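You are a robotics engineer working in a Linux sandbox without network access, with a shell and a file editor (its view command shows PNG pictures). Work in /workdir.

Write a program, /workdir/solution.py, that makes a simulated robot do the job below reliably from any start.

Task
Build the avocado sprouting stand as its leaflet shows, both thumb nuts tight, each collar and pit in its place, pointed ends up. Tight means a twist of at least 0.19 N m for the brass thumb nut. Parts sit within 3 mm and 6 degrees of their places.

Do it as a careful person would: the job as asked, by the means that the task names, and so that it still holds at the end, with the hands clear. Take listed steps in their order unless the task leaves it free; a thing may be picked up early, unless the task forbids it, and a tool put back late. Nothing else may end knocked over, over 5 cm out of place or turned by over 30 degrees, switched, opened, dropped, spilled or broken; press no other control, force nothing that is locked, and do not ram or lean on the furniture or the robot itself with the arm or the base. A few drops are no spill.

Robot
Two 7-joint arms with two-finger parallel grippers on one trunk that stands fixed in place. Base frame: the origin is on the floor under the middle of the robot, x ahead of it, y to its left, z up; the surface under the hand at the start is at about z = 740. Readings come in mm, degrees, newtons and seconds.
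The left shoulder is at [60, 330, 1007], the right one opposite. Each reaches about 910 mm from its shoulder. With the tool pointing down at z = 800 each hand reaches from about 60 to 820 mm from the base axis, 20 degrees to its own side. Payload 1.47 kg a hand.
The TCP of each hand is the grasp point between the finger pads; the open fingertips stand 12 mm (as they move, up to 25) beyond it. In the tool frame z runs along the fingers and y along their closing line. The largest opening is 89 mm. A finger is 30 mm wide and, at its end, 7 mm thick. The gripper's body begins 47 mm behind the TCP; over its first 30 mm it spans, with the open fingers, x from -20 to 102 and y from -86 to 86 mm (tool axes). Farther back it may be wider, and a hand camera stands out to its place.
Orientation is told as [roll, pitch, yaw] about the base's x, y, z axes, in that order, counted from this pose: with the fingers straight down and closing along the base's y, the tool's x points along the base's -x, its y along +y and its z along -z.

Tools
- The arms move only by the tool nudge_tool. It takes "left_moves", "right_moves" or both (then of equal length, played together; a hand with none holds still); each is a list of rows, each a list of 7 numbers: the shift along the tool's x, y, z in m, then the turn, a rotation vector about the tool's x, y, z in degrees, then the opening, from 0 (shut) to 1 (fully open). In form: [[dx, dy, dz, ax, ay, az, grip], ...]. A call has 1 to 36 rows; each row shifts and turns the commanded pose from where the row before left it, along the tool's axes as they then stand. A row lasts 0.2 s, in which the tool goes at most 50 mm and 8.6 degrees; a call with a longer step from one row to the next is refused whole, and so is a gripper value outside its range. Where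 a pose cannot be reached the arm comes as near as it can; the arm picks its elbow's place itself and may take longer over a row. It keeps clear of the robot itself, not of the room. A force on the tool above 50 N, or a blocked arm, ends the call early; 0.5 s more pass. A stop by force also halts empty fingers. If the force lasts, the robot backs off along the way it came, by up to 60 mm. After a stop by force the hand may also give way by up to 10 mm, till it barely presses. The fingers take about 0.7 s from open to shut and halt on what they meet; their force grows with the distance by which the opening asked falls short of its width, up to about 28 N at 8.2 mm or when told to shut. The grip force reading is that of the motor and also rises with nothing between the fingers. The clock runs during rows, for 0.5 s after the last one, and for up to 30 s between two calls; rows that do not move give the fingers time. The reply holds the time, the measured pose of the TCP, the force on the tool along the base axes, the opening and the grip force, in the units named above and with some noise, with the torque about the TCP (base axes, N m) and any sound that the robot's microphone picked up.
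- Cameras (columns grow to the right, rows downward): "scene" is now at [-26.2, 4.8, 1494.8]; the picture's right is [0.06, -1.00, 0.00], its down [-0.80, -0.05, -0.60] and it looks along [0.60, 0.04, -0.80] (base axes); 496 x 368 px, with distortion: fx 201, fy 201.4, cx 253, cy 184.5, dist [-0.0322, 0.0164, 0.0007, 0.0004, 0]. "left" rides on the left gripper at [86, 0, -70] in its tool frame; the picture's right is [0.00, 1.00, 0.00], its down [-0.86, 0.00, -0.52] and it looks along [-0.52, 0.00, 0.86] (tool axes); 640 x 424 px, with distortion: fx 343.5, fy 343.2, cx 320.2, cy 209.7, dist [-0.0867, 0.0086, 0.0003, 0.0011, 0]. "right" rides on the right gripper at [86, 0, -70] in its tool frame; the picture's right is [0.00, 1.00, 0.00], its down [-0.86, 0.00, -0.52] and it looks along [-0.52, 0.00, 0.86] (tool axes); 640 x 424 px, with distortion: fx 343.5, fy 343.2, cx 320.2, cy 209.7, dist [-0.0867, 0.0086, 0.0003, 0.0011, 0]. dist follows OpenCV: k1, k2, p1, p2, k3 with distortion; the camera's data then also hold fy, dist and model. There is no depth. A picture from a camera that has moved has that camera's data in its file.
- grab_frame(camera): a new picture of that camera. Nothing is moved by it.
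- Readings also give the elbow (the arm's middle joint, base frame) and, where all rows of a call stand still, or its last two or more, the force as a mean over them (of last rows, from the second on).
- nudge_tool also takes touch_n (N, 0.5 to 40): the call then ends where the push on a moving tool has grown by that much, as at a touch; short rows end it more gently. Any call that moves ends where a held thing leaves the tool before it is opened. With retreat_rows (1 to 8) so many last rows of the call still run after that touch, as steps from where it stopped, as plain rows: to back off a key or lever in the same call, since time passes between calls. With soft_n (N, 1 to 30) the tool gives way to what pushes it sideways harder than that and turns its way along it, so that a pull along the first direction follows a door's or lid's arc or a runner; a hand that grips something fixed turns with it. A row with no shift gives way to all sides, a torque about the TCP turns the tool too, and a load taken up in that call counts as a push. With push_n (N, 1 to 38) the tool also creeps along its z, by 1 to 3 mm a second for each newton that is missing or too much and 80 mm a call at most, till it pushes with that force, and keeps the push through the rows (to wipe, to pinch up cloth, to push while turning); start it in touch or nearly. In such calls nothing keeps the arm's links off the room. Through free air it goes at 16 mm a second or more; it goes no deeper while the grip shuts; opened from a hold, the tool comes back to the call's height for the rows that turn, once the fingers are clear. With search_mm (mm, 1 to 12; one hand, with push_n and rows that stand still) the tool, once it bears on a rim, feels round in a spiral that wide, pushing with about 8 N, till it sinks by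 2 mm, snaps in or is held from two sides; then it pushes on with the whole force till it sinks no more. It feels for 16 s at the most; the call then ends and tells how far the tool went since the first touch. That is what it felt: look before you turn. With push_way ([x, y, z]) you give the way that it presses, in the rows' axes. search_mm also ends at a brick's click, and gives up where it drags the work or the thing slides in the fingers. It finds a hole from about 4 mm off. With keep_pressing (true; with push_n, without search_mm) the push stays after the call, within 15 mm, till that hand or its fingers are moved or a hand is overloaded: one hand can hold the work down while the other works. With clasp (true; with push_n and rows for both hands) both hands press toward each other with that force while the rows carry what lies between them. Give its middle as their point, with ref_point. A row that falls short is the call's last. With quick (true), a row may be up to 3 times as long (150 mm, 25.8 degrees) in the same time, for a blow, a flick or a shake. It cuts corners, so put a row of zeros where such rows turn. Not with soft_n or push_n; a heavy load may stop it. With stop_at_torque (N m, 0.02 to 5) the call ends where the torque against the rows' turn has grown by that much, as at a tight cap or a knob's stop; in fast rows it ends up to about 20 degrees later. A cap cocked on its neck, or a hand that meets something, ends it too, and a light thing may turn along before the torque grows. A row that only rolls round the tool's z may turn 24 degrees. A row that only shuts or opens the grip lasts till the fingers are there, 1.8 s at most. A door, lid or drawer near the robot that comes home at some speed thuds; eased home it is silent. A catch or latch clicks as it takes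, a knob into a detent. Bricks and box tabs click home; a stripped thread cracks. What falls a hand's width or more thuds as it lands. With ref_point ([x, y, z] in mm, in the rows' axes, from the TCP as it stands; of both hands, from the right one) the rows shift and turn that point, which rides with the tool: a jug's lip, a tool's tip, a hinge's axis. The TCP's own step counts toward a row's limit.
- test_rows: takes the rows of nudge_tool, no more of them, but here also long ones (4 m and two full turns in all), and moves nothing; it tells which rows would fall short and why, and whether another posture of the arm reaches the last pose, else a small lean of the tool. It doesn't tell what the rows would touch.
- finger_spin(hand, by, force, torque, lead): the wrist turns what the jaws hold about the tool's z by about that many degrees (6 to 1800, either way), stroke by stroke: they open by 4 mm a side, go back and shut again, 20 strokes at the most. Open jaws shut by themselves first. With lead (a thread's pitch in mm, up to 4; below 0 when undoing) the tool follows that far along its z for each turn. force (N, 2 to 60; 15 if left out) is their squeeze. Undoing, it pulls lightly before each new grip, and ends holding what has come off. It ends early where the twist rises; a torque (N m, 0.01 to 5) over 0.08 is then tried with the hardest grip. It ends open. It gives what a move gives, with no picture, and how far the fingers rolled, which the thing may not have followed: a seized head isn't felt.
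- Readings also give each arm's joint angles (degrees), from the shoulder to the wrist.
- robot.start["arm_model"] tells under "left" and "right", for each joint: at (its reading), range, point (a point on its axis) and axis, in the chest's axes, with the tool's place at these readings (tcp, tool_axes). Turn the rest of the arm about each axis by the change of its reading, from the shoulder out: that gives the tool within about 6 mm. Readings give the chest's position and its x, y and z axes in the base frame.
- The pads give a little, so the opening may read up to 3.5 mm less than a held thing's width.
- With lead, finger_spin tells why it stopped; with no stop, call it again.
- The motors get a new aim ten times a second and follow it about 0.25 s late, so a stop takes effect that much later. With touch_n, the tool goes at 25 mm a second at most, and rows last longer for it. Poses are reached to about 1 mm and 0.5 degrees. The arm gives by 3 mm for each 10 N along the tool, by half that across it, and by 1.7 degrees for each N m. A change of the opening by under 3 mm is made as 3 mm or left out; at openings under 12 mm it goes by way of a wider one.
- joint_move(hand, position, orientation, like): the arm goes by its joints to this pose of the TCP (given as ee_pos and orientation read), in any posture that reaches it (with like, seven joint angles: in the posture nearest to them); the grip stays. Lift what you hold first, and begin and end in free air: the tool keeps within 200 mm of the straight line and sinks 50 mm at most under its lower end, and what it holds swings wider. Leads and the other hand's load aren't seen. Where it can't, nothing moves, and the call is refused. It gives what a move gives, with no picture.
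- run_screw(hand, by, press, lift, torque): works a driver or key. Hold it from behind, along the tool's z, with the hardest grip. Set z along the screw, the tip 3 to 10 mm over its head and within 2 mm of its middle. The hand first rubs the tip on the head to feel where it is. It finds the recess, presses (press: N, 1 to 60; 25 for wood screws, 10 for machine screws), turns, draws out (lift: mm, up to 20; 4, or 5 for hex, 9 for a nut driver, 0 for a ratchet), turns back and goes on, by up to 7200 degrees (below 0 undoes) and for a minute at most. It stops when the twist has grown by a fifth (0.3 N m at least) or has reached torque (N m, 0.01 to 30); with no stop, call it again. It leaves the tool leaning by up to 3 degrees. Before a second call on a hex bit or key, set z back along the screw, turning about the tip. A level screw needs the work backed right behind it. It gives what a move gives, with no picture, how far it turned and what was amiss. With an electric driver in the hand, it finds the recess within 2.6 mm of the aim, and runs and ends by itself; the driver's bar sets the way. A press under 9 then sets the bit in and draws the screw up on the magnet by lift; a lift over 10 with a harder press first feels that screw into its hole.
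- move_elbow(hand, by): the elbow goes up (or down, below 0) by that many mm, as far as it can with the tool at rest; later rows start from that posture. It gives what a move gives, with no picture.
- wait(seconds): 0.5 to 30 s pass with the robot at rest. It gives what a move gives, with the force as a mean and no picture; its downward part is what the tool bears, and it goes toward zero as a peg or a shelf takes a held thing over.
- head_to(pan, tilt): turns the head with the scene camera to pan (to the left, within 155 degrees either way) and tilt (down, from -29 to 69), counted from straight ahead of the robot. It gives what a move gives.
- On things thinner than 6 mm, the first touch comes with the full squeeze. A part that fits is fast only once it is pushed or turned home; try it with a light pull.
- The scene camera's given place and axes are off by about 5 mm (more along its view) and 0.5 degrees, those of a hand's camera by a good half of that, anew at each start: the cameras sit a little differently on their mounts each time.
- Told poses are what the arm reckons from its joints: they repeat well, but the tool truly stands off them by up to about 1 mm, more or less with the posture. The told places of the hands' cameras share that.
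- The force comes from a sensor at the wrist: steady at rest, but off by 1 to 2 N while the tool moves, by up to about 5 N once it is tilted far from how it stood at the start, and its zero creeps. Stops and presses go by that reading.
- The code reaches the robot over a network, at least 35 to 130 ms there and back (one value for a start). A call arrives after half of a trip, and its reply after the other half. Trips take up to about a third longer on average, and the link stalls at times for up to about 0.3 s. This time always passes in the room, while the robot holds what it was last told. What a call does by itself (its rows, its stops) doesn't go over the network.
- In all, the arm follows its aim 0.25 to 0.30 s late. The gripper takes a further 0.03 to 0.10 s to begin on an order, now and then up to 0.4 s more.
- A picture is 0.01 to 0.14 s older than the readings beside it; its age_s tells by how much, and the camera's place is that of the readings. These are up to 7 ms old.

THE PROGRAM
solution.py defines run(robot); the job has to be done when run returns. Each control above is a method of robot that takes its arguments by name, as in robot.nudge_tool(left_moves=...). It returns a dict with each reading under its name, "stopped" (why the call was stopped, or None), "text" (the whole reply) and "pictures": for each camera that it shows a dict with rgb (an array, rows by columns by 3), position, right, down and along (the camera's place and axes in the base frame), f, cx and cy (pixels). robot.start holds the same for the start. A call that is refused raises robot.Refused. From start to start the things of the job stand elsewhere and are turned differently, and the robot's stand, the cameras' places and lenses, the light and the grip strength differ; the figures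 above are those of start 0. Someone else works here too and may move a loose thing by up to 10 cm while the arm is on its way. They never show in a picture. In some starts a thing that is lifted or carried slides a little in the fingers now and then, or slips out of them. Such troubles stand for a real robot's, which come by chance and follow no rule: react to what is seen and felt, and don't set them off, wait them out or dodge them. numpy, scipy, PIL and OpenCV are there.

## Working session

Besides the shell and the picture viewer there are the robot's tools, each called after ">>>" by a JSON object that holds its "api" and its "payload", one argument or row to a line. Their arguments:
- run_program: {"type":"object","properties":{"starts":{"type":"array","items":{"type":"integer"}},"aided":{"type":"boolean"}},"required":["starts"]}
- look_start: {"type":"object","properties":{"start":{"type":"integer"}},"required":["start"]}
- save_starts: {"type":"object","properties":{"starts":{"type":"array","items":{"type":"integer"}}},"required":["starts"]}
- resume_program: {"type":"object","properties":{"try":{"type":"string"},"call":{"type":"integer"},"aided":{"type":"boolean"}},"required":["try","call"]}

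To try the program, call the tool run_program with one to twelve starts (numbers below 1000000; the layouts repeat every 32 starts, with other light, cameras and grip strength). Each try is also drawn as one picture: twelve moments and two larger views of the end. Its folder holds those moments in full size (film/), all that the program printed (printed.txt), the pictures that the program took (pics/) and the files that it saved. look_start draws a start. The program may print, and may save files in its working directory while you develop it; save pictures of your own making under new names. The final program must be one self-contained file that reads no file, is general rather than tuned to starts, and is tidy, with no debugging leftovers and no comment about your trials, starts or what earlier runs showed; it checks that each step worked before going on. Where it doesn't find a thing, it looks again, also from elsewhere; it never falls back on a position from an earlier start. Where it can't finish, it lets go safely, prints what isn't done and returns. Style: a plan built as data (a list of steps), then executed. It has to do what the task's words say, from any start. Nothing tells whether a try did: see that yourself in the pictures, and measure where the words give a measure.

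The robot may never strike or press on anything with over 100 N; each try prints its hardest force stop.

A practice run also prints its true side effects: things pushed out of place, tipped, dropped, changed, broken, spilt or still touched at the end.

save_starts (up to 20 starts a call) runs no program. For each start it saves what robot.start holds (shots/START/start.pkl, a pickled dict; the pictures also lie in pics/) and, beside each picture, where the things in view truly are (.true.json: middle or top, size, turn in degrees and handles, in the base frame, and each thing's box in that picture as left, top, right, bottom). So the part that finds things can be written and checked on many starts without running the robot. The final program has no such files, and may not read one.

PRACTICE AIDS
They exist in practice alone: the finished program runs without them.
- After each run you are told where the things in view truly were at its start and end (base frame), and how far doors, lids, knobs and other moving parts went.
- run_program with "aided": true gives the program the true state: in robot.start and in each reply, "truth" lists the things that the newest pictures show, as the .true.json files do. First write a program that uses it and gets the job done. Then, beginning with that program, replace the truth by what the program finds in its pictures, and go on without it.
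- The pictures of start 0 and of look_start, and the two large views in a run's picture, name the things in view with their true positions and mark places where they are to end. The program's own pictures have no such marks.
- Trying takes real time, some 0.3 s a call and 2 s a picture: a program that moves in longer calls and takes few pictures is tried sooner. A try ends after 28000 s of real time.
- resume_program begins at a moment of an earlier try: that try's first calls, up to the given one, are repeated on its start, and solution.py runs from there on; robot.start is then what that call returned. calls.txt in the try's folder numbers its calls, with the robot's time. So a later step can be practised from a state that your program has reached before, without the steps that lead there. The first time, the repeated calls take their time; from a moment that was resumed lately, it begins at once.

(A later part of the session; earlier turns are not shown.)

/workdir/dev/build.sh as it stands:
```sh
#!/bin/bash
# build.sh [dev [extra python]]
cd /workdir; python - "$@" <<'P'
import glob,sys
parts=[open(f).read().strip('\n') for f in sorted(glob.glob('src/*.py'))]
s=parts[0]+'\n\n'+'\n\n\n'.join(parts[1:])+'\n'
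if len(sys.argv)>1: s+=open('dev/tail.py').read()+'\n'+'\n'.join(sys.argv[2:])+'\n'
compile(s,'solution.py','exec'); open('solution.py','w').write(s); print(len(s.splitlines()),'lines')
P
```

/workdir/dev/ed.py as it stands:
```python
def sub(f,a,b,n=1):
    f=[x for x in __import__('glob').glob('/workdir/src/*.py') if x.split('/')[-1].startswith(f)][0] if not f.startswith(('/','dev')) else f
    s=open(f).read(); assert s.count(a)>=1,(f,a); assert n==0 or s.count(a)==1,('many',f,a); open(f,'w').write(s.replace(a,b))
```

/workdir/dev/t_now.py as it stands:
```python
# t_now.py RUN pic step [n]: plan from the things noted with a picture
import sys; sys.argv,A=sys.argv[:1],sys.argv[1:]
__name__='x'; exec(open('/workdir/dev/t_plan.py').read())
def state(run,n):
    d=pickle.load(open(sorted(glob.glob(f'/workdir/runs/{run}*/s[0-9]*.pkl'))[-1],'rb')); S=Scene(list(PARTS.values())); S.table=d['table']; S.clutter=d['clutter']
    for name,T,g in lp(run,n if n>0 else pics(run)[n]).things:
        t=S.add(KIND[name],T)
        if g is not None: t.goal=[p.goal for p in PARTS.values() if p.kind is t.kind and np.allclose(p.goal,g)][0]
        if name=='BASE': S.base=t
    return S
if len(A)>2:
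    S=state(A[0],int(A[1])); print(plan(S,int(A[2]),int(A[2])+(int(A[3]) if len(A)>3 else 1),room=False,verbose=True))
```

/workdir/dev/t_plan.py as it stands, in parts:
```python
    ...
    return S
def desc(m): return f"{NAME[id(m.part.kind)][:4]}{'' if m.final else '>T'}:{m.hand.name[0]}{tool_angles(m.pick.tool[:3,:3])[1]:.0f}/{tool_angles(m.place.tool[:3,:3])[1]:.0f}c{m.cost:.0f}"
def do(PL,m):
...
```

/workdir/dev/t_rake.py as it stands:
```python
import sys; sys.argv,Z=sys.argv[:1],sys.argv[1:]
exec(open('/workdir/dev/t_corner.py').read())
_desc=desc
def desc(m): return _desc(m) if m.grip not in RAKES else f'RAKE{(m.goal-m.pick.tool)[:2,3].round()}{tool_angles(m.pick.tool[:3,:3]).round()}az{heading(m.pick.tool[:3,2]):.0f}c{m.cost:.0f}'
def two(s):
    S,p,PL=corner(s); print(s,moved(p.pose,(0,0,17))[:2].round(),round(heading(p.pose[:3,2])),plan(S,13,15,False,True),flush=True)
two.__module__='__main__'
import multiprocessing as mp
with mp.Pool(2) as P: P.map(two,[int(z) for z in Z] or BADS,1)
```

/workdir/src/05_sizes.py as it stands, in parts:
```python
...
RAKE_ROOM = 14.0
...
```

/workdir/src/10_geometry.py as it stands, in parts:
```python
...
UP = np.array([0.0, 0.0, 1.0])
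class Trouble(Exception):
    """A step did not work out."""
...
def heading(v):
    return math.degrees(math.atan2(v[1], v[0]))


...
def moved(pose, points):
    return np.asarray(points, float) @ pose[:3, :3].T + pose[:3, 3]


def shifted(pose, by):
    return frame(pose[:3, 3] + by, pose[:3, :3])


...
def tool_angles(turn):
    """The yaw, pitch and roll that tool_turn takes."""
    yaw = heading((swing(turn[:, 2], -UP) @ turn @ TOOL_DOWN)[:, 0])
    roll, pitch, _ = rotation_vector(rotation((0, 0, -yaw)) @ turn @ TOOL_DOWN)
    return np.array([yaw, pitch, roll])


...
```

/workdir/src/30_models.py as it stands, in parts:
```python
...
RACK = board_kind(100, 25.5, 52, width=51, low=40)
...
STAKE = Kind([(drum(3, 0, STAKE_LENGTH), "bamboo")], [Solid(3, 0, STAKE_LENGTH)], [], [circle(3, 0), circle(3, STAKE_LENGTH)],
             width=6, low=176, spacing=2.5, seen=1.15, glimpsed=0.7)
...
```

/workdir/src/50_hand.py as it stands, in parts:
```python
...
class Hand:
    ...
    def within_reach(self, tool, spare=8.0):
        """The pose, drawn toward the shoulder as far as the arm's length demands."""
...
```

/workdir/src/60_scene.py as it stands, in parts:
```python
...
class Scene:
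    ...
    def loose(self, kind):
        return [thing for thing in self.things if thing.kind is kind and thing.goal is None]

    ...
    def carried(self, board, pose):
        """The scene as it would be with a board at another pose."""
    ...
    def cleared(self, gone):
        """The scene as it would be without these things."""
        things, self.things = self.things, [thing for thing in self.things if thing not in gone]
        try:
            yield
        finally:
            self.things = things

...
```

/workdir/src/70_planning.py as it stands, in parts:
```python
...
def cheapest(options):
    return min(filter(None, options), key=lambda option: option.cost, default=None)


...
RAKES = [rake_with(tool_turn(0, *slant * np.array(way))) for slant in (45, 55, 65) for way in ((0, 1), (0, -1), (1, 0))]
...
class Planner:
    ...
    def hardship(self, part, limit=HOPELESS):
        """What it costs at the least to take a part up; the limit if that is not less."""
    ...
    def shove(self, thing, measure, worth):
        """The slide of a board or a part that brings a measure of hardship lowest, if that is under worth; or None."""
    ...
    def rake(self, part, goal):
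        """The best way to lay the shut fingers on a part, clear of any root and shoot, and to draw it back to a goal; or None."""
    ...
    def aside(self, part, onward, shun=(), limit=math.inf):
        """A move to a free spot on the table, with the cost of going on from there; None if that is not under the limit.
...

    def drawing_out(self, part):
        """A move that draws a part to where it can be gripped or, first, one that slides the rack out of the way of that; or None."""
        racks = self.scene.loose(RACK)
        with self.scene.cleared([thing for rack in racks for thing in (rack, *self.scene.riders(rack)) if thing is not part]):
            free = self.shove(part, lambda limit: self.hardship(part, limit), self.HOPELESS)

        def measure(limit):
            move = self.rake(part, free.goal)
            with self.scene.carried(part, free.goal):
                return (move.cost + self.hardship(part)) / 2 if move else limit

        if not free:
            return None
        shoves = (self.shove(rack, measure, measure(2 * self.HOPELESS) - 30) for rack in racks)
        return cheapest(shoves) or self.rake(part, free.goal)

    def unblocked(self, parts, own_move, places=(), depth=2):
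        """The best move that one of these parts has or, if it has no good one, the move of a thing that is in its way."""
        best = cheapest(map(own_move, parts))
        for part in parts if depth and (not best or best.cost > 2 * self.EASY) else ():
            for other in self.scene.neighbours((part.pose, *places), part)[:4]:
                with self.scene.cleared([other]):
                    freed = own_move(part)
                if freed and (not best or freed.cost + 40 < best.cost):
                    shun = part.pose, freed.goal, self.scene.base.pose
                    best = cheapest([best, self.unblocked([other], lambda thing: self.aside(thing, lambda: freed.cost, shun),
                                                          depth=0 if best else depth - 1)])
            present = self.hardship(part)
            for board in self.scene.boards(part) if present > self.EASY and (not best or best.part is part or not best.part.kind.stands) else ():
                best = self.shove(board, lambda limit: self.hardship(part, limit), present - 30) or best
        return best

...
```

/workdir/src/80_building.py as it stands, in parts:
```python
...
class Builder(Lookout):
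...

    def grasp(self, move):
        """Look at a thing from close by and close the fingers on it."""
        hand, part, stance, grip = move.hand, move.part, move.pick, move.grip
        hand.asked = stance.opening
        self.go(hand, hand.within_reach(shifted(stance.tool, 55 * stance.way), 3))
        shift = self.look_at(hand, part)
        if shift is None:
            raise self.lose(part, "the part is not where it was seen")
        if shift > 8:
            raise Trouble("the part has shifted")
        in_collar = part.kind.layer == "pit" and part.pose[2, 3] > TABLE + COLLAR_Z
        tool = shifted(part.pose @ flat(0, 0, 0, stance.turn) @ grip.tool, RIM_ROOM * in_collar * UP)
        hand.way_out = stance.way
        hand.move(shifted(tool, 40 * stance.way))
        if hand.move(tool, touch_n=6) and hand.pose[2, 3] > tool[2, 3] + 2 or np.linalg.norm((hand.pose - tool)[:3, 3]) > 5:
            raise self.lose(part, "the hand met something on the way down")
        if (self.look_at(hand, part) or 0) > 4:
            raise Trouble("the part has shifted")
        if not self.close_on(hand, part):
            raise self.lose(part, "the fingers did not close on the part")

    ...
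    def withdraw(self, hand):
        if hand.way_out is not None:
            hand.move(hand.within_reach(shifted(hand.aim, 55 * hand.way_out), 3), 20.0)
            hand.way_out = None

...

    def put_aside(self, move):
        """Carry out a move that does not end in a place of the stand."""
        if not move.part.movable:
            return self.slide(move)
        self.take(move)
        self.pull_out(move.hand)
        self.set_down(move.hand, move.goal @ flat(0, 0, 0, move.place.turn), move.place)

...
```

```bash
cd /workdir && python - <<'P'
exec(open('dev/ed.py').read())
s=open('src/70_planning.py').read()
a=s.index('    def drawing_out(self, part):'); b=s.index('    def unblocked(')
s=s[:a]+'''    def drawing_out(self, part):
        """A move that draws a part to where it can be gripped or, first, one that takes the rack or the stake out of its way; or None."""
        racks = self.scene.loose(RACK)
        riders = [thing for rack in racks for thing in self.scene.riders(rack) if thing is not part]
        with self.scene.cleared(racks + riders):
            free = self.shove(part, lambda limit: self.hardship(part, limit), self.HOPELESS)

        def measure(limit):
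            move = self.rake(part, free.goal)
            with self.scene.carried(part, free.goal):
                return (move.cost + self.hardship(part)) / 2 if move else limit

        return free and (cheapest(self.shove(rack, measure, measure(2 * self.HOPELESS) - 30) for rack in racks)
                         or self.rake(part, free.goal)
                         or cheapest(self.aside(stake, lambda: 0.0, [part.pose]) for stake in riders if stake.kind is STAKE))

'''+s[b:]
open('src/70_planning.py','w').write(s)
sub('80','''    def grasp(self, move):
        """Look at a thing from close by and close the fingers on it."""
        hand, part, stance, grip = move.hand, move.part, move.pick, move.grip
        hand.asked = stance.opening
''','''    def approach(self, move):
        """Take the hand close to a thing and see that it is still there."""
        hand, part, stance = move.hand, move.part, move.pick
        hand.asked = stance.opening
''')
sub('80','''            raise Trouble("the part has shifted")
        in_collar =''','''            raise Trouble("the part has shifted")

    def grasp(self, move):
        """Look at a thing from close by and close the fingers on it."""
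        hand, part, stance, grip = move.hand, move.part, move.pick, move.grip
        self.approach(move)
        in_collar =''')
sub('80','''    def put_aside(self, move):
        """Carry out a move that does not end in a place of the stand."""
''','''    def rake(self, move):
        """Lay the shut fingers lightly on a part and draw it over the table."""
        hand, part, stance = move.hand, move.part, move.pick
        middle, step = moved(part.pose, (0, 0, part.kind.middle)), (move.goal - part.pose)[:3, 3]
        self.approach(move)
        tool = shifted(stance.tool, (moved(part.pose, (0, 0, part.kind.middle)) - middle) * (1, 1, 0))
        hand.way_out, part.doubtful = stance.way, True
        if hand.move(hand.within_reach(shifted(tool, RAKE_ROOM * UP), 3), touch_n=6):
            raise Trouble("the hand met something on the way down")
        hand.move(hand.within_reach(shifted(tool, -3 * UP), 3), 1.5, touch_n=4)
        hand.move(shifted(hand.aim, step), 4.0, touch_n=12)
        part.pose, hand.way_out = move.goal, UP
        self.withdraw(hand)

    def put_aside(self, move):
        """Carry out a move that does not end in a place of the stand."""
        if move.grip in RAKES:
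            return self.rake(move)
''')
P
grep -n "STEP\|TROUBLE\|EXAMINED\|MOVE" runs/032_start266/log.txt | tail -32 | cut -c1-170; ls runs/*/ -d | grep -E "start(42|74|106|138|170|202|234|266|298|330)/"
```

```text
484:EXAMINED teal True [ 918.9 -329.1  739.3] [0. 0. 1.] 
485:  NO MOVE
486:TROUBLE no hand can get at the part
504:EXAMINED teal True [ 919.  -329.8  740.1] [0. 0. 1.] 
520:EXAMINED leafy True [ 911.4 -203.   758.1] [0.7 0.7 0. ] 
521:  NO MOVE
522:TROUBLE no hand can get at the part
538:EXAMINED teal True [ 919.1 -329.9  740. ] [0. 0. 1.] 
554:EXAMINED leafy True [ 910.8 -203.1  758.1] [0.7 0.7 0. ] 
555:  NO MOVE
556:TROUBLE no hand can get at the part
572:EXAMINED teal True [ 919.2 -329.8  739.8] [0. 0. 1.] 
588:EXAMINED leafy True [ 911.2 -203.   758.3] [0.7 0.7 0. ] 
589:  NO MOVE
590:TROUBLE no hand can get at the part
606:EXAMINED teal True [ 919.  -329.7  739.9] [0. 0. 1.] 
622:EXAMINED leafy True [ 910.8 -203.2  758.3] [ 0.7  0.7 -0. ] 
623:  NO MOVE
624:TROUBLE no hand can get at the part
640:EXAMINED teal True [ 918.6 -330.   740.3] [0. 0. 1.] 
656:EXAMINED leafy True [ 911.  -202.8  758.6] [ 0.7  0.7 -0. ] 
657:  NO MOVE
658:TROUBLE no hand can get at the part
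674:EXAMINED teal True [ 919.  -330.   739.5] [0. 0. 1.] 
690:EXAMINED leafy True [ 910.9 -203.1  758.6] [ 0.7  0.7 -0. ] 
691:  NO MOVE
692:TROUBLE no hand can get at the part
708:EXAMINED teal True [ 919.  -330.2  740. ] [0. 0. 1.] 
724:EXAMINED leafy True [ 911.4 -203.1  758. ] [ 0.7  0.7 -0. ] 
725:  NO MOVE
726:TROUBLE no hand can get at the part
727:TROUBLE no hand can get at the part
runs/008_start42/
runs/032_start266/
runs/040_start330/
```

```bash
cd /workdir && sed -n 440,486p runs/032_start266/log.txt | cut -c1-150 | grep -n "study\|EXAM\|STEP\|TROUB" | tail -8; export OMP_NUM_THREADS=1 OPENBLAS_NUM_THREADS=1; cat >> dev/t_plan.py <<'P'
P
python - <<'P'
exec(open('dev/ed.py').read())
sub('dev/t_plan.py','def desc(m): return f"','def desc(m): return f"RAKE{(m.goal-m.pick.tool)[:2,3].round()}{tool_angles(m.pick.tool[:3,:3]).round()}az{heading(m.pick.tool[:3,2]):.0f}c{m.cost:.0f}" if m.grip in RAKES else f"')
s=open('dev/t_rake.py').read().split('\n'); open('dev/t_rake.py','w').write('\n'.join(l for l in s if 'desc' not in l))
P
time python dev/t_now.py 032_start266 -1 9 6
```

```text
39:    study teal p[102, 103, 104] ag0.84 at[ 906.  -329.3  757.6] d[-0.   0.1 -0. ] r[-0.1 -0.  -0.4]
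40:    study teal p[102, 103, 104] ag0.91 at[ 907.5 -326.8  752.4] d[ 1.5  1.8 -4.8] r[ -2.6  -6.9 -12.9]
41:    study teal p[102, 103, 104] ag1.88 at[ 918.9 -329.1  739.3] d[-0.  -0.  -0.3] r[-0.1  0.4  0. ]
42:    study teal p[102, 103, 104] ag0.91 at[ 924.9 -331.4  758. ] d[ 6.  -2.3  0.4] r[-0.2 -0.6 -0. ]
43:    study teal p[102, 103, 104] ag1.88 at[ 918.9 -329.1  739.3] d[ 0.  0. -0.] r[-0.  0. -0.]
44:    study teal p[102, 103, 104] ag1.88 at[ 918.9 -329.1  739.2] d[ 0.  -0.  -0.1] r[-0. -0.  0.]
45:EXAMINED teal True [ 918.9 -329.1  739.3] [0. 0. 1.] 
47:TROUBLE no hand can get at the part
RACK>T:r0/0c39[ 0. 40.] RAKE[-17.  10.][105.   0. -45.]az15c25 teal:r40/40c30 yell:r0/-0c1 bare:r20/20c26 spro:r20/20c32 RACK>T:r0/0c182[ 0. 68.] RAKE[-64. -44.][115.   0. -65.]az25c72 leaf>T:r30/30c99 leaf:r-30/60c58 STAK:r10/10c17 [58s max 21]
real	0m59.018s
user	0m58.757s
sys	0m0.085s
```

```bash
cd /workdir; python dev/resume.py 032_start266 p104
```

```text
2751 lines
try 032_start266 call [334] step 9
```

>>> {"api": "resume_program", "payload": {
  "try": "032_start266",
  "call": 334
}}

```text
refused: try: one of 040_start324, 040_start329, 040_start327, 040_start325, 041_start335, 041_start338, 041_start339, 041_start336, 041_start332, 041_start337, 041_start334, 041_start333
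```

```bash
cd /workdir; dev/build.sh dev
```

```text
2749 lines
```

>>> {"api": "run_program", "payload": {
  "starts": [266,298]
}}

```text
start 266: the program ran to its end; ended at 1766 s after 684 calls; force stops 0; side effects: none; picture: runs/042_start266/film.png
truly, at the start (base frame, mm): sprouting stand base middle [646.0, 40.0, 751.0], turned -90.0 degrees; stand post middle [455.0, 294.0, 791.0], turned -95.0 degrees; stand post middle [450.0, 238.0, 791.0], turned -95.0 degrees; vase rail middle [431.0, -124.0, 762.0], turned -179.0 degrees; glass vase middle [738.0, 81.0, 790.0], turned -119.0 degrees; white pit collar middle [530.0, -267.0, 749.0], turned 147.0 degrees; bare avocado pit middle [732.0, -213.0, 809.0], turned -88.0 degrees; glass vase middle [440.0, 72.0, 790.0], turned -29.0 degrees; teal pit collar middle [867.0, -312.0, 749.0], turned 82.0 degrees; sprouted avocado pit middle [734.0, -273.0, 807.0], turned -88.0 degrees; glass vase middle [627.0, 274.0, 790.0], turned 154.0 degrees; yellow pit collar middle [405.0, -114.0, 749.0], turned 41.0 degrees; leafy avocado pit middle [938.0, -174.0, 761.0], turned -53.0 degrees; bamboo stake middle [736.0, -309.0, 852.0], turned -88.0 degrees; brass thumb nut middle [704.0, 366.0, 748.0], turned -102.0 degrees; brass thumb nut middle [349.0, 380.0, 748.0], turned -51.0 degrees
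truly, at the end (base frame, mm): sprouting stand base middle [645.0, 38.0, 751.0], turned -90.0 degrees; stand post middle [646.0, -92.0, 793.0], turned -92.0 degrees; stand post middle [645.0, 168.0, 793.0], turned -2.0 degrees; vase rail middle [646.0, 38.0, 824.0], turned -90.0 degrees; glass vase middle [646.0, 38.0, 806.0], turned -148.0 degrees; white pit collar middle [646.0, 117.0, 857.0], turned 162.0 degrees; bare avocado pit middle [646.0, 117.0, 874.0], turned -102.0 degrees; glass vase middle [646.0, 116.0, 806.0], turned -59.0 degrees; teal pit collar middle [646.0, 38.0, 857.0], turned 81.0 degrees; sprouted avocado pit middle [646.0, 38.0, 871.0], turned 2.0 degrees; glass vase middle [646.0, -40.0, 806.0], turned -55.0 degrees; yellow pit collar middle [647.0, -41.0, 857.0], turned 57.0 degrees; leafy avocado pit middle [646.0, -39.0, 893.0], turned 116.0 degrees; bamboo stake middle [667.0, -1.0, 846.0], turned -131.0 degrees; brass thumb nut middle [646.0, -92.0, 837.0], turned 139.0 degrees; brass thumb nut middle [645.0, 168.0, 837.0], turned -90.0 degrees
truly, parts that move: brown carton left bottom flap turns from 90 (shut) to 0 (open) degrees: 0 at the start, 0 to 0 on the way, 0 at the end; brown carton left wall turns from 90 (shut) to 0 (open) degrees: 2 at the start, 2 to 2 on the way, 2 at the end
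Trouble with the rail: the part slipped out of the fingers.
Trouble with the vase at SPROUTED: the part slipped out of the fingers.
Trouble with the vase at IN LEAF: the part does not go into its place.
Trouble with the leafy pit: the part does not sit right.
The stand is built.

start 298: the program ran to its end; ended at 3079 s after 929 calls; force stops 0; side effects: none; picture: runs/042_start298/film.png
truly, at the start (base frame, mm): sprouting stand base middle [646.0, 40.0, 751.0], turned -90.0 degrees; stand post middle [455.0, 294.0, 791.0], turned -95.0 degrees; stand post middle [450.0, 238.0, 791.0], turned -95.0 degrees; vase rail middle [431.0, -124.0, 762.0], turned -179.0 degrees; glass vase middle [738.0, 81.0, 790.0], turned -119.0 degrees; white pit collar middle [530.0, -267.0, 749.0], turned 147.0 degrees; bare avocado pit middle [732.0, -213.0, 809.0], turned -88.0 degrees; glass vase middle [440.0, 72.0, 790.0], turned -29.0 degrees; teal pit collar middle [867.0, -312.0, 749.0], turned 82.0 degrees; sprouted avocado pit middle [734.0, -273.0, 807.0], turned -88.0 degrees; glass vase middle [627.0, 274.0, 790.0], turned 154.0 degrees; yellow pit collar middle [405.0, -114.0, 749.0], turned 41.0 degrees; leafy avocado pit middle [938.0, -174.0, 761.0], turned -53.0 degrees; bamboo stake middle [736.0, -309.0, 852.0], turned -88.0 degrees; brass thumb nut middle [704.0, 366.0, 748.0], turned -102.0 degrees; brass thumb nut middle [349.0, 380.0, 748.0], turned -51.0 degrees
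truly, at the end (base frame, mm): sprouting stand base middle [645.0, 40.0, 751.0], turned -90.0 degrees; stand post middle [646.0, -90.0, 793.0], turned -93.0 degrees; stand post middle [645.0, 170.0, 793.0], turned -2.0 degrees; vase rail middle [646.0, 39.0, 824.0], turned -90.0 degrees; glass vase middle [646.0, -38.0, 806.0], turned -164.0 degrees; white pit collar middle [645.0, 118.0, 857.0], turned 159.0 degrees; bare avocado pit middle [645.0, 118.0, 874.0], turned -103.0 degrees; glass vase middle [646.0, 117.0, 806.0], turned -59.0 degrees; teal pit collar middle [646.0, 40.0, 857.0], turned 82.0 degrees; sprouted avocado pit middle [646.0, 40.0, 871.0], turned 34.0 degrees; glass vase middle [646.0, 39.0, 806.0], turned 108.0 degrees; yellow pit collar middle [646.0, -37.0, 857.0], turned 56.0 degrees; leafy avocado pit middle [871.0, -164.0, 756.0], turned -165.0 degrees; bamboo stake middle [401.0, -39.0, 743.0], turned 0.0 degrees; brass thumb nut middle [646.0, -90.0, 837.0], turned 137.0 degrees; brass thumb nut middle [645.0, 170.0, 837.0], turned -95.0 degrees
truly, parts that move: brown carton left bottom flap turns from 90 (shut) to 0 (open) degrees: 0 at the start, 0 to 0 on the way, 0 at the end
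Trouble with the sprouted pit: the part does not sit right.
Trouble with the leafy pit: no hand can get at the part.
Trouble with the leafy pit: the part has shifted.
Trouble with the leafy pit: the part has shifted.
Stopped because the part has shifted. Not done: the leafy pit, the stake, putting back what was slid aside, pressing on the thumb nut at the NEW end, pressing on the thumb nut at the IN LEAF end, the last check.
```

```bash
cd /workdir; for r in 266 298; do echo == $r; awk '/^STEP 13/{p=1} /^STEP 14/{p=0} p' runs/042_start$r/log.txt | grep "STEP\|TROUBLE\|EXAMINED\|MOVE\|'touch_n': 4\|'touch_n': 12" | cut -c1-200 | head -70; done
```

```text
== 266
STEP 13 the leafy pit t1269.9 cpu 58
  MOVE RACK [ 733.8 -223.2  740.5] right final=False to [ 683.8 -309.8  740.5] cost 184 [-88.   0.   0.] c3 [-88.   0.   0.] c3
  MOVE leafy [ 912.8 -203.5  757.2] right final=False to [ 853.9 -237.5  757.2] cost 64 [115.  -0. -55.] c32 [115.  -0. -55.] c32
  #512 t1344 r nudge_ n12 {'touch_n': 4} p[ 922.6 -194.   794. ] a[115.2   0.1 -55. ] F[ 1.3 -0.6  3.2] w0.0 STOP row 12: touch q[ 6 85 10 32 38 14 34]
  #513 t1348 r nudge_ n17 {'touch_n': 12} p[ 861.2 -226.7  794.1] a[115.1   0.1 -55. ] F[ 0.9 -0.8  2.2] w0.0  q[-12  68  36  70  47  -5   4]
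EXAMINED leafy True  [ 884.3 -213.2  757.9] [ 0.6  0.8 -0. ] 
  MOVE leafy [ 884.3 -213.2  757.9] right final=False to [ 825.5 -247.2  757.9] cost 18 [115.   0. -45.] c9 [115.   0. -45.] c9
  #525 t1391 r nudge_ n12 {'touch_n': 4} p[ 893.2 -200.2  795.2] a[115.    0.1 -45.3] F[ 0.9 -0.9  2.7] w0.0 STOP row 12: touch q[11 72 -5 50 48 19 36]
  #526 t1395 r nudge_ n17 {'touch_n': 12} p[ 833.8 -232.4  795. ] a[114.9   0.  -44.8] F[ 1.  -0.8  1.8] w0.0  q[ 4 56  8 76 57  9 16]
EXAMINED leafy True  [ 882.8 -211.3  757.7] [0.6 0.8 0. ] 
  MOVE leafy [ 882.8 -211.3  757.7] right final=False to [ 823.9 -245.3  757.7] cost 20 [115.   0. -45.] c10 [115.   0. -45.] c10
  #543 t1441 r nudge_ n12 {'touch_n': 4} p[ 891.9 -198.2  795.2] a[115.    0.2 -44.9] F[ 0.9 -1.1  2.8] w0.0 STOP row 12: touch q[11 72 -5 50 47 19 37]
  #544 t1445 r nudge_ n17 {'touch_n': 12} p[ 833.  -232.5  794.7] a[114.8  -0.3 -45. ] F[ 0.8 -1.1  2. ] w0.0  q[ 3 56  9 77 57  8 16]
EXAMINED leafy True  [ 867.9 -219.7  757.5] [0.5 0.9 0. ] 
  MOVE leafy [ 867.9 -219.7  757.5] right final=False to [400.  -17.  757.5] cost 158 [-136.   30.   -0.] c46 [-105.   30.    0.] c8
EXAMINED leafy True  [400.5 -16.  758. ] [ 0.  1. -0.] 
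  MOVE leafy [400.5 -16.  758. ] right final=True to [646.2 -39.1 852.5] cost 59 [-90. -31.   0.] c9 [-160.   60.    0.] c51
  #591 t1548 r nudge_ n15 {'touch_n': 4} p[634.8 -46.  895.2] a[-160.4   65.4   -1.1] F[ 1.3 -1.3  1.8] w34.8  q[ 10  36  26 127  21 -50 -22]
TROUBLE the part does not sit right
  MOVE leafy [649.3 -40.  853. ] left final=True to [646.7 -39.5 852.5] cost 93 [ 36. -55.  -2.] c37 [ 30. -50.   0.] c31
  #615 t1612 l nudge_ n15 {'touch_n': 4} p[640.4 -44.1 901. ] a[ 30.1 -50.    0.1] F[-1.4  1.5 -0.6] w34.8  q[ 60  42 -21  83 -45  52 -77]
== 298
STEP 13 the leafy pit t886.9 cpu 38
  MOVE STAKE [ 735.2 -308.7  752. ] right final=False to [ 400. -140.  743.] cost 129 [-180.   60.    0.] c25 [-90. -30.   0.] c24
EXAMINED STAKE True  [ 400.5 -139.7  743. ] [ 0.  1. -0.] 
  NO MOVE
TROUBLE no hand can get at the part
EXAMINED leafy True  [ 911.  -204.4  757. ] [0.7 0.8 0. ] 
  MOVE RACK [ 732.8 -223.3  740.3] right final=False to [ 732.8 -123.3  740.3] cost 168 [-88.  15.   0.] c5 [-88.  15.   0.] c5
  MOVE leafy [ 911.  -204.4  757. ] right final=False to [ 852.1 -238.4  757. ] cost 66 [115.   0. -65.] c33 [115.   0. -65.] c33
  #366 t1081 r nudge_ n12 {'touch_n': 4} p[ 916.4 -194.   792.6] a[114.8   0.  -64.9] F[ 0.8 -0.3  2. ] w0.0 STOP row 10: touch q[-1 84 36 39 54  2 -5]
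  #367 t1085 r nudge_ n17 {'touch_n': 12} p[ 857.1 -228.5  792. ] a[114.8   0.  -64.9] F[0.6 0.  1.3] w0.0  q[-28  90  78  69  50 -21 -41]
EXAMINED leafy True  [ 890.5 -201.1  758.1] [ 0.6  0.8 -0. ] 
  MOVE leafy [ 890.5 -201.1  758.1] right final=False to [ 831.6 -235.1  758.1] cost 32 [125.   0. -55.] c16 [125.   0. -55.] c16
  #390 t1157 r nudge_ n12 {'touch_n': 4} p[ 898.3 -190.7  794.4] a[124.8  -0.1 -55.3] F[0.6 0.  1.7] w0.0 STOP row 12: touch q[ 2 75 13 47 56 19  7]
  #391 t1161 r nudge_ n17 {'touch_n': 12} p[ 838.4 -225.8  795.4] a[124.8  -0.  -54.7] F[ 0.9 -0.2  1.1] w0.0  q[-11  61  27  74  69  10 -16]
EXAMINED leafy True  [ 898.1 -205.2  758.8] [ 0.6  0.8 -0.1] 
  MOVE leafy [ 898.1 -205.2  758.8] right final=False to [ 839.2 -239.2  758.8] cost 28 [125.   0. -55.] c14 [125.   0. -55.] c14
  #414 t1236 r nudge_ n12 {'touch_n': 4} p[ 905.4 -195.   794.4] a[125.    0.2 -55.3] F[1.  0.  2.1] w0.0 STOP row 12: touch q[ 3 77 12 42 54 21 10]
  #415 t1240 r nudge_ n17 {'touch_n': 12} p[ 845.6 -230.1  794.7] a[124.8  -0.2 -54.9] F[0.8 0.1 1.1] w0.0  q[-10  62  26  72  67  12 -14]
EXAMINED leafy True  [ 897.6 -202.8  759. ] [ 0.6  0.8 -0.1] 
  MOVE leafy [ 897.6 -202.8  759. ] right final=False to [ 838.7 -236.8  759. ] cost 28 [125.   0. -55.] c14 [125.   0. -55.] c14
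  #438 t1312 r nudge_ n11 {'touch_n': 4} p[ 904.1 -189.3  794.2] a[125.   -0.  -55.2] F[0.8 0.1 1.9] w0.0 STOP row 10: touch q[ 3 77 12 42 54 20 11]
  #439 t1316 r nudge_ n17 {'touch_n': 12} p[ 845.2 -224.   794.3] a[125.1  -0.4 -54.9] F[0.9 0.3 1.1] w0.0  q[-10  62  26  72  67  12 -14]
EXAMINED leafy True  [ 898.1 -201.7  758.5] [ 0.5  0.8 -0. ] 
  MOVE leafy [ 898.1 -201.7  758.5] right final=False to [ 839.2 -235.7  758.5] cost 30 [125.   0. -55.] c15 [125.   0. -55.] c15
  #462 t1387 r nudge_ n12 {'touch_n': 4} p[ 904.7 -190.9  794.1] a[125.    0.2 -55.3] F[0.9 0.1 2.3] w0.0 STOP row 11: touch q[ 3 77 12 42 54 20 11]
  #463 t1391 r nudge_ n17 {'touch_n': 12} p[ 845.2 -225.6  795. ] a[124.7  -0.1 -54.8] F[ 0.6 -0.2  1. ] w0.0  q[-10  62  26  72  67  11 -14]
EXAMINED leafy True  [ 898.6 -200.7  758.7] [ 0.5  0.8 -0.1] 
  MOVE leafy [ 898.6 -200.7  758.7] right final=False to [ 839.7 -234.7  758.7] cost 31 [125.   0. -55.] c16 [125.   0. -55.] c16
  #486 t1469 r nudge_ n12 {'touch_n': 4} p[ 904.6 -190.6  794.5] a[124.5  -0.2 -55.3] F[1.  0.1 1.9] w0.0 STOP row 11: touch q[ 3 77 12 42 54 20 11]
  #487 t1473 r nudge_ n17 {'touch_n': 12} p[ 845.1 -224.2  794.4] a[124.8   0.2 -55.1] F[ 0.8 -0.3  1.1] w0.0  q[-10  62  27  72  67  10 -15]
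EXAMINED leafy True  [ 898.4 -200.4  758.9] [ 0.5  0.8 -0.1] 
  MOVE leafy [ 898.4 -200.4  758.9] right final=False to [ 839.5 -234.4  758.9] cost 32 [125.   0. -55.] c16 [125.   0. -55.] c16
  #510 t1548 r nudge_ n12 {'touch_n': 4} p[ 905.9 -190.1  794.5] a[125.    0.4 -55. ] F[ 0.8 -0.1  1.6] w0.0 STOP row 12: touch q[ 2 78 15 42 48 19 14]
  #511 t1552 r nudge_ n17 {'touch_n': 12} p[ 846.  -224.2  795.3] a[124.9   0.2 -55. ] F[ 0.6 -0.1  0.9] w0.0  q[-13  63  32  72  60   8 -11]
EXAMINED leafy True  [ 897.3 -199.4  758.5] [ 0.5  0.8 -0. ] 
  MOVE leafy [ 897.3 -199.4  758.5] right final=False to [ 838.4 -233.4  758.5] cost 34 [125.   0. -55.] c17 [125.   0. -55.] c17
  #529 t1614 r nudge_ n12 {'touch_n': 4} p[ 903.6 -187.   794.3] a[125.    0.2 -55.2] F[ 0.7 -0.1  1.9] w0.0 STOP row 11: touch q[ 8 77 -1 42 69 24  7]
  #530 t1618 r nudge_ n17 {'touch_n': 12} p[ 844.2 -222.   795.4] a[124.9   0.  -55. ] F[0.8 0.2 0.9] w0.0  q[  0  59  10  71  83  18 -19]
EXAMINED leafy True  [ 899.1 -199.1  759.1] [ 0.5  0.9 -0.1] 
  MOVE leafy [ 899.1 -199.1  759.1] right final=False to [ 840.2 -233.1  759.1] cost 35 [125.   0. -55.] c17 [125.   0. -55.] c17
  #553 t1698 r nudge_ n12 {'touch_n': 4} p[ 905.6 -188.4  794.3] a[124.9   0.1 -55.2] F[ 0.8 -0.1  1.9] w0.0 STOP row 12: touch q[ 1 78 17 42 46 18 14]
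  #554 t1702 r nudge_ n17 {'touch_n': 12} p[ 846.  -222.6  794.9] a[124.8  -0.  -55.3] F[0.7 0.  1.3] w0.0  q[-14  64  34  73  57   6 -10]
EXAMINED leafy True  [ 899.5 -198.8  759.3] [ 0.5  0.9 -0.1] 
  MOVE leafy [ 899.5 -198.8  759.3] right final=False to [ 840.6 -232.8  759.3] cost 36 [125.   0. -55.] c18 [125.   0. -55.] c18
  #571 t1758 r nudge_ n12 {'touch_n': 4} p[ 905.6 -186.1  794.5] a[125.4   0.2 -55.1] F[0.9 0.2 2. ] w0.0 STOP row 12: touch q[ 4 78  9 41 56 22 11]
  #572 t1762 r nudge_ n17 {'touch_n': 12} p[ 844.9 -219.7  793.9] a[125.4   0.2 -55.1] F[0.9 0.  1.2] w0.0  q[ -8  62  24  71  70  12 -16]
EXAMINED leafy True  [ 902.1 -199.5  758.6] [ 0.5  0.9 -0.1] 
  MOVE leafy [ 902.1 -199.5  758.6] right final=False to [ 815.5 -249.5  758.6] cost 34 [125.   0. -55.] c17 [125.   0. -55.] c17
  #595 t1838 r nudge_ n12 {'touch_n': 4} p[ 907.3 -187.9  794.5] a[125.   -0.  -55.2] F[0.9 0.1 2.2] w0.0 STOP row 12: touch q[ 3 79 14 40 50 20 14]
  #596 t1844 r nudge_ n26 {'touch_n': 12} p[ 821.9 -237.2  793.2] a[125.   -0.  -55.2] F[1.  0.1 1.2] w0.0  q[-19  61  37  80  67   6 -22]
EXAMINED leafy True  [ 899.  -197.7  758.5] [ 0.5  0.9 -0.1] 
  MOVE leafy [ 899.  -197.7  758.5] right final=False to [ 812.4 -247.7  758.5] cost 38 [130.  -0. -55.] c19 [130.  -0. -55.] c19
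  #619 t1921 r nudge_ n12 {'touch_n': 4} p[ 904.5 -186.4  794.4] a[129.9   0.2 -55.1] F[1.  0.1 2.2] w0.0 STOP row 10: touch q[ 3 80 10 37 53 27 10]
  #620 t1927 r nudge_ n26 {'touch_n': 12} p[ 816.4 -236.1  794. ] a[129.6  -0.1 -54.9] F[1.  0.2 1.1] w0.0  q[-15  57  27  80  71  15 -22]
EXAMINED leafy True  [ 906.2 -192.2  755.8] [ 0.5  0.9 -0.2] 
  MOVE RACK [ 733.4 -124.3  740.4] right final=False to [ 723.4 -107.   740.4] cost 170 [-88.  15.   0.] c5 [-88.  15.   0.] c5
  MOVE leafy [ 906.2 -192.2  755.8] right final=False to [ 819.6 -242.2  755.8] cost 70 [125.   0. -65.] c35 [125.   0. -65.] c35
TROUBLE the part has shifted
  MOVE leafy [ 900.4 -196.4  759.3] right final=False to [ 813.8 -246.4  759.3] cost 43 [125.   0. -55.] c21 [125.   0. -55.] c21
  #657 t2101 r nudge_ n12 {'touch_n': 4} p[ 906.  -185.2  794.4] a[124.7  -0.  -55. ] F[1.2 0.  2.3] w0.0 STOP row 10: touch q[ 2 78 16 42 46 19 15]
  #658 t2107 r nudge_ n26 {'touch_n': 12} p[ 820.1 -234.8  793.2] a[125.   -0.  -55.1] F[ 0.9 -0.2  1.1] w0.0  q[-21  62  41  81  61   3 -18]
EXAMINED leafy True  [ 903.3 -200.   759. ] [ 0.4  0.9 -0.1] 
  MOVE leafy [ 903.3 -200.   759. ] right final=False to [ 816.7 -250.   759. ] cost 35 [125.   0. -55.] c17 [125.   0. -55.] c17
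  #681 t2188 r nudge_ n12 {'touch_n': 4} p[ 907.4 -186.4  794.2] a[125.1   0.4 -55.3] F[1.  0.1 2.2] w0.0 STOP row 12: touch q[ 3 79 14 40 49 20 14]
  #682 t2193 r nudge_ n26 {'touch_n': 12} p[ 820.8 -235.9  793.8] a[125.  -0. -55.] F[ 1.  -0.1  1.3] w0.0  q[-19  60  37  80  66   6 -21]
EXAMINED leafy True  [ 909.3 -194.5  755.6] [ 0.4  0.9 -0.2] 
  MOVE leafy [ 909.3 -194.5  755.6] right final=False to [ 822.7 -244.5  755.6] cost 50 [120.  -0. -55.] c25 [120.  -0. -55.] c25
TROUBLE the part has shifted
  MOVE leafy [ 904.5 -200.7  759.4] right final=False to [ 817.9 -250.7  759.4] cost 34 [125.   0. -55.] c17 [125.   0. -55.] c17
  #707 t2298 r nudge_ n12 {'touch_n': 4} p[ 908.  -187.5  794. ] a[124.9  -0.  -55.3] F[ 1.1 -0.5  2.6] w0.0 STOP row 12: touch q[ 1 79 19 41 42 19 16]
```

```bash
cd /workdir && ls && md5sum solution.py solution_040.py && wc -l src/* && diff -r src src_040 | head -300
```

```text
dev
log.txt
pics
runs
scenes
shots
solution.py
solution_035.py
solution_040.py
src
src_035
src_040
start0
tools_summ.py
12afc7c1aab32e64db5df3fd78718f26  solution.py
b1fe6353918f06e5daa9c450fe694b92  solution_040.py
    12 src/00_head.py
    40 src/05_sizes.py
   124 src/10_geometry.py
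   254 src/20_picture.py
    49 src/25_colour.py
   207 src/30_models.py
    47 src/35_calibration.py
   280 src/40_finding.py
   181 src/50_hand.py
   254 src/60_scene.py
   461 src/70_planning.py
   225 src/75_looking.py
   433 src/80_building.py
    52 src/90_plan.py
  2619 total
diff -r src/05_sizes.py src_040/05_sizes.py
31d30
< RAKE_ROOM = 14.0
diff -r src/60_scene.py src_040/60_scene.py
89c89
<         return max(0.0, float(np.linalg.norm(self.slid[board.kind] + step)) - SHOVE - 1) if board.kind in (RACK, HOLDER) else 0.0
---
>         return 0.0 if board is self.base else max(0.0, float(np.linalg.norm(self.slid[board.kind] + step)) - SHOVE - 1)
92,94c92,98
<     def cleared(self, gone):
<         """The scene as it would be without these things."""
<         things, self.things = self.things, [thing for thing in self.things if thing not in gone]
---
>     def filled(self, places):
>         """The scene as it will be once these places are filled."""
>         things, self.things = self.things, list(self.things)
>         for place in places:
>             for part in self.loose(place.kind)[:1]:
>                 self.things.remove(part)
>             self.add(place.kind, self.base.pose @ place.goal).goal = place.goal
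99,108d102
< 
<     @contextlib.contextmanager
<     def filled(self, places):
<         """The scene as it will be once these places are filled."""
<         with self.cleared(()):
<             for place in places:
<                 for part in self.loose(place.kind)[:1]:
<                     self.things.remove(part)
<                 self.add(place.kind, self.base.pose @ place.goal).goal = place.goal
<             yield
diff -r src/70_planning.py src_040/70_planning.py
84,92d83
< def rake_with(turn):
<     """A way to lay the shut fingers on a part's top: with their lowest edge a little beyond its middle."""
<     edge = -np.sign(turn[2].round(3)) * (15, 7, finger_reach(0) - 1.5)
<     return Grip(frame(11 * unit(turn[:, 2] * (1, 1, 0)) - 4 * UP - turn @ edge, turn), range(0, 360, 5), abs(edge[0]))
< 
< 
< RAKES = [rake_with(tool_turn(0, *slant * np.array(way))) for slant in (45, 55, 65) for way in ((0, 1), (0, -1), (1, 0))]
< 
< 
106c97
<         self.final, self.fetch = grip not in RAKES, None
---
>         self.final, self.fetch = True, None
145c136
<         if min(room) < 0.5 or self.scene.clearance(moved(tool, gripper_cloud(round(min(opening, part.kind.width)))), part) < -0.6:
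---
>         if min(room) < 0.5 or self.scene.clearance(moved(tool, gripper_cloud(round(part.kind.width))), part) < -0.6:
230,234c221,225
<     def shove(self, thing, measure, worth):
<         """The slide of a board or a part that brings a measure of hardship lowest, if that is under worth; or None."""
<         start, load = thing.pose, [thing, *self.scene.riders(thing)]
<         cloud = moved(start, np.vstack([solid.cloud(5) for solid in thing.kind.solids]))
<         present = self.scene.distances(cloud, thing)
---
>     def shove(self, board, measure, worth):
>         """The slide of a board that brings a measure of hardship lowest, if that is under worth; or None."""
>         start, load = board.pose, [board, *self.scene.riders(board)]
>         cloud = moved(start, board.kind.solids[0].cloud(5))
>         present = self.scene.distances(cloud, board)
239,240c230,231
<             swept = self.scene.distances(np.vstack([cloud + step * share for share in (0.25, 0.5, 0.75, 1)]), thing)
<             rest = length / 4 + self.misplacement(thing, step)
---
>             swept = self.scene.distances(np.vstack([cloud + step * share for share in (0.25, 0.5, 0.75, 1)]), board)
>             rest = length / 4 + self.misplacement(board, step)
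242,243c233,234
<                     and all(room > min(present.get(other, 4), 4) - 0.5 for other, room in swept.items() if other not in load)):
<                 with self.scene.carried(thing, goal):
---
>                     and all(room > min(present.get(thing, 4), 4) - 0.5 for thing, room in swept.items() if thing not in load)):
>                 with self.scene.carried(board, goal):
245c236
<                 move = rest < worth and (self.rake if thing.movable else self.slide)(thing, goal)
---
>                 move = rest < worth and self.slide(board, goal)
264,286d254
<     def touching(self, hand, part, pose, tool, way):
<         """What it costs to bring the shut fingers this way onto a part."""
<         return tightness([self.scene.headroom(hand.forearm(tool), part)]) + self.crowding(part, pose, tool, 0, way)
< 
<     def rake(self, part, goal):
<         """The best way to lay the shut fingers on a part, clear of any root and shoot, and to draw it back to a goal; or None."""
<         step, best, limit = (goal - part.pose)[:3, 3], None, self.HOPELESS
<         middle = moved(part.pose, (0, 0, part.kind.middle))
<         top = frame(middle + (part.kind.width if posture_of(part.pose) == 1 else part.kind.height) / 2 * UP)
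<         for grip, hand in itertools.product(RAKES, self.hands) if top[2, 3] < TABLE + 55 else ():
<             for effort, turn, tool in self.reachable(hand, top, grip, RAKE_ROOM):
<                 effort += grip.cost + tightness(solid.distance(moved(tool, gripper_cloud(0)), part.pose) for solid in part.kind.solids[3:])
<                 for way in (UP, -tool[:3, 2]) if angle_between(step, -tool[:3, 2] * (1, 1, 0)) < 50 else ():
<                     cost = effort
<                     for share in (0, 1, 0.35, 0.7):
<                         if cost < limit:
<                             there = [shifted(pose, share * step) for pose in (part.pose, tool)]
<                             cost = max(cost, effort + self.touching(hand, part, *there, UP if share else way))
<                     if cost < limit:
<                         stance = Stance((cost - grip.cost) / 2, turn, tool, 0.0, way)
<                         best, limit = Move(part, goal, hand, grip, stance, stance), cost
<         return best
< 
294c262
<                 effort += self.touching(hand, part, pose, tool, UP)
---
>                 effort += tightness([self.scene.headroom(hand.forearm(tool), part)]) + self.crowding(part, pose, tool, 0, UP)
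346,361d313
<     def drawing_out(self, part):
<         """A move that draws a part to where it can be gripped or, first, one that takes the rack or the stake out of its way; or None."""
<         racks = self.scene.loose(RACK)
<         riders = [thing for rack in racks for thing in self.scene.riders(rack) if thing is not part]
<         with self.scene.cleared(racks + riders):
<             free = self.shove(part, lambda limit: self.hardship(part, limit), self.HOPELESS)
< 
<         def measure(limit):
<             move = self.rake(part, free.goal)
<             with self.scene.carried(part, free.goal):
<                 return (move.cost + self.hardship(part)) / 2 if move else limit
< 
<         return free and (cheapest(self.shove(rack, measure, measure(2 * self.HOPELESS) - 30) for rack in racks)
<                          or self.rake(part, free.goal)
<                          or cheapest(self.aside(stake, lambda: 0.0, [part.pose]) for stake in riders if stake.kind is STAKE))
< 
367,368c319,321
<                 with self.scene.cleared([other]):
<                     freed = own_move(part)
---
>                 self.scene.things.remove(other)
>                 freed = own_move(part)
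>                 self.scene.things.append(other)
398,399c351
<         return (cheapest(self.transfer(part, goal, upright_tool, self.EASY) for part in parts) or self.unblocked(parts, own_move, (goal,))
<                 or cheapest(map(self.drawing_out, parts)))
---
>         return cheapest(self.transfer(part, goal, upright_tool, self.EASY) for part in parts) or self.unblocked(parts, own_move, (goal,))
diff -r src/80_building.py src_040/80_building.py
23,25c23,25
<     def approach(self, move):
<         """Take the hand close to a thing and see that it is still there."""
<         hand, part, stance = move.hand, move.part, move.pick
---
>     def grasp(self, move):
>         """Look at a thing from close by and close the fingers on it."""
>         hand, part, stance, grip = move.hand, move.part, move.pick, move.grip
33,37d32
< 
<     def grasp(self, move):
<         """Look at a thing from close by and close the fingers on it."""
<         hand, part, stance, grip = move.hand, move.part, move.pick, move.grip
<         self.approach(move)
280,293d274
<     def rake(self, move):
<         """Lay the shut fingers lightly on a part and draw it over the table."""
<         hand, part, stance = move.hand, move.part, move.pick
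<         middle, step = moved(part.pose, (0, 0, part.kind.middle)), (move.goal - part.pose)[:3, 3]
<         self.approach(move)
<         tool = shifted(stance.tool, (moved(part.pose, (0, 0, part.kind.middle)) - middle) * (1, 1, 0))
<         hand.way_out, part.doubtful = stance.way, True
<         if hand.move(hand.within_reach(shifted(tool, RAKE_ROOM * UP), 3), touch_n=6):
<             raise Trouble("the hand met something on the way down")
<         hand.move(hand.within_reach(shifted(tool, -3 * UP), 3), 1.5, touch_n=4)
<         hand.move(shifted(hand.aim, step), 4.0, touch_n=12)
<         part.pose, hand.way_out = move.goal, UP
<         self.withdraw(hand)
< 
296,297d276
<         if move.grip in RAKES:
<             return self.rake(move)
```

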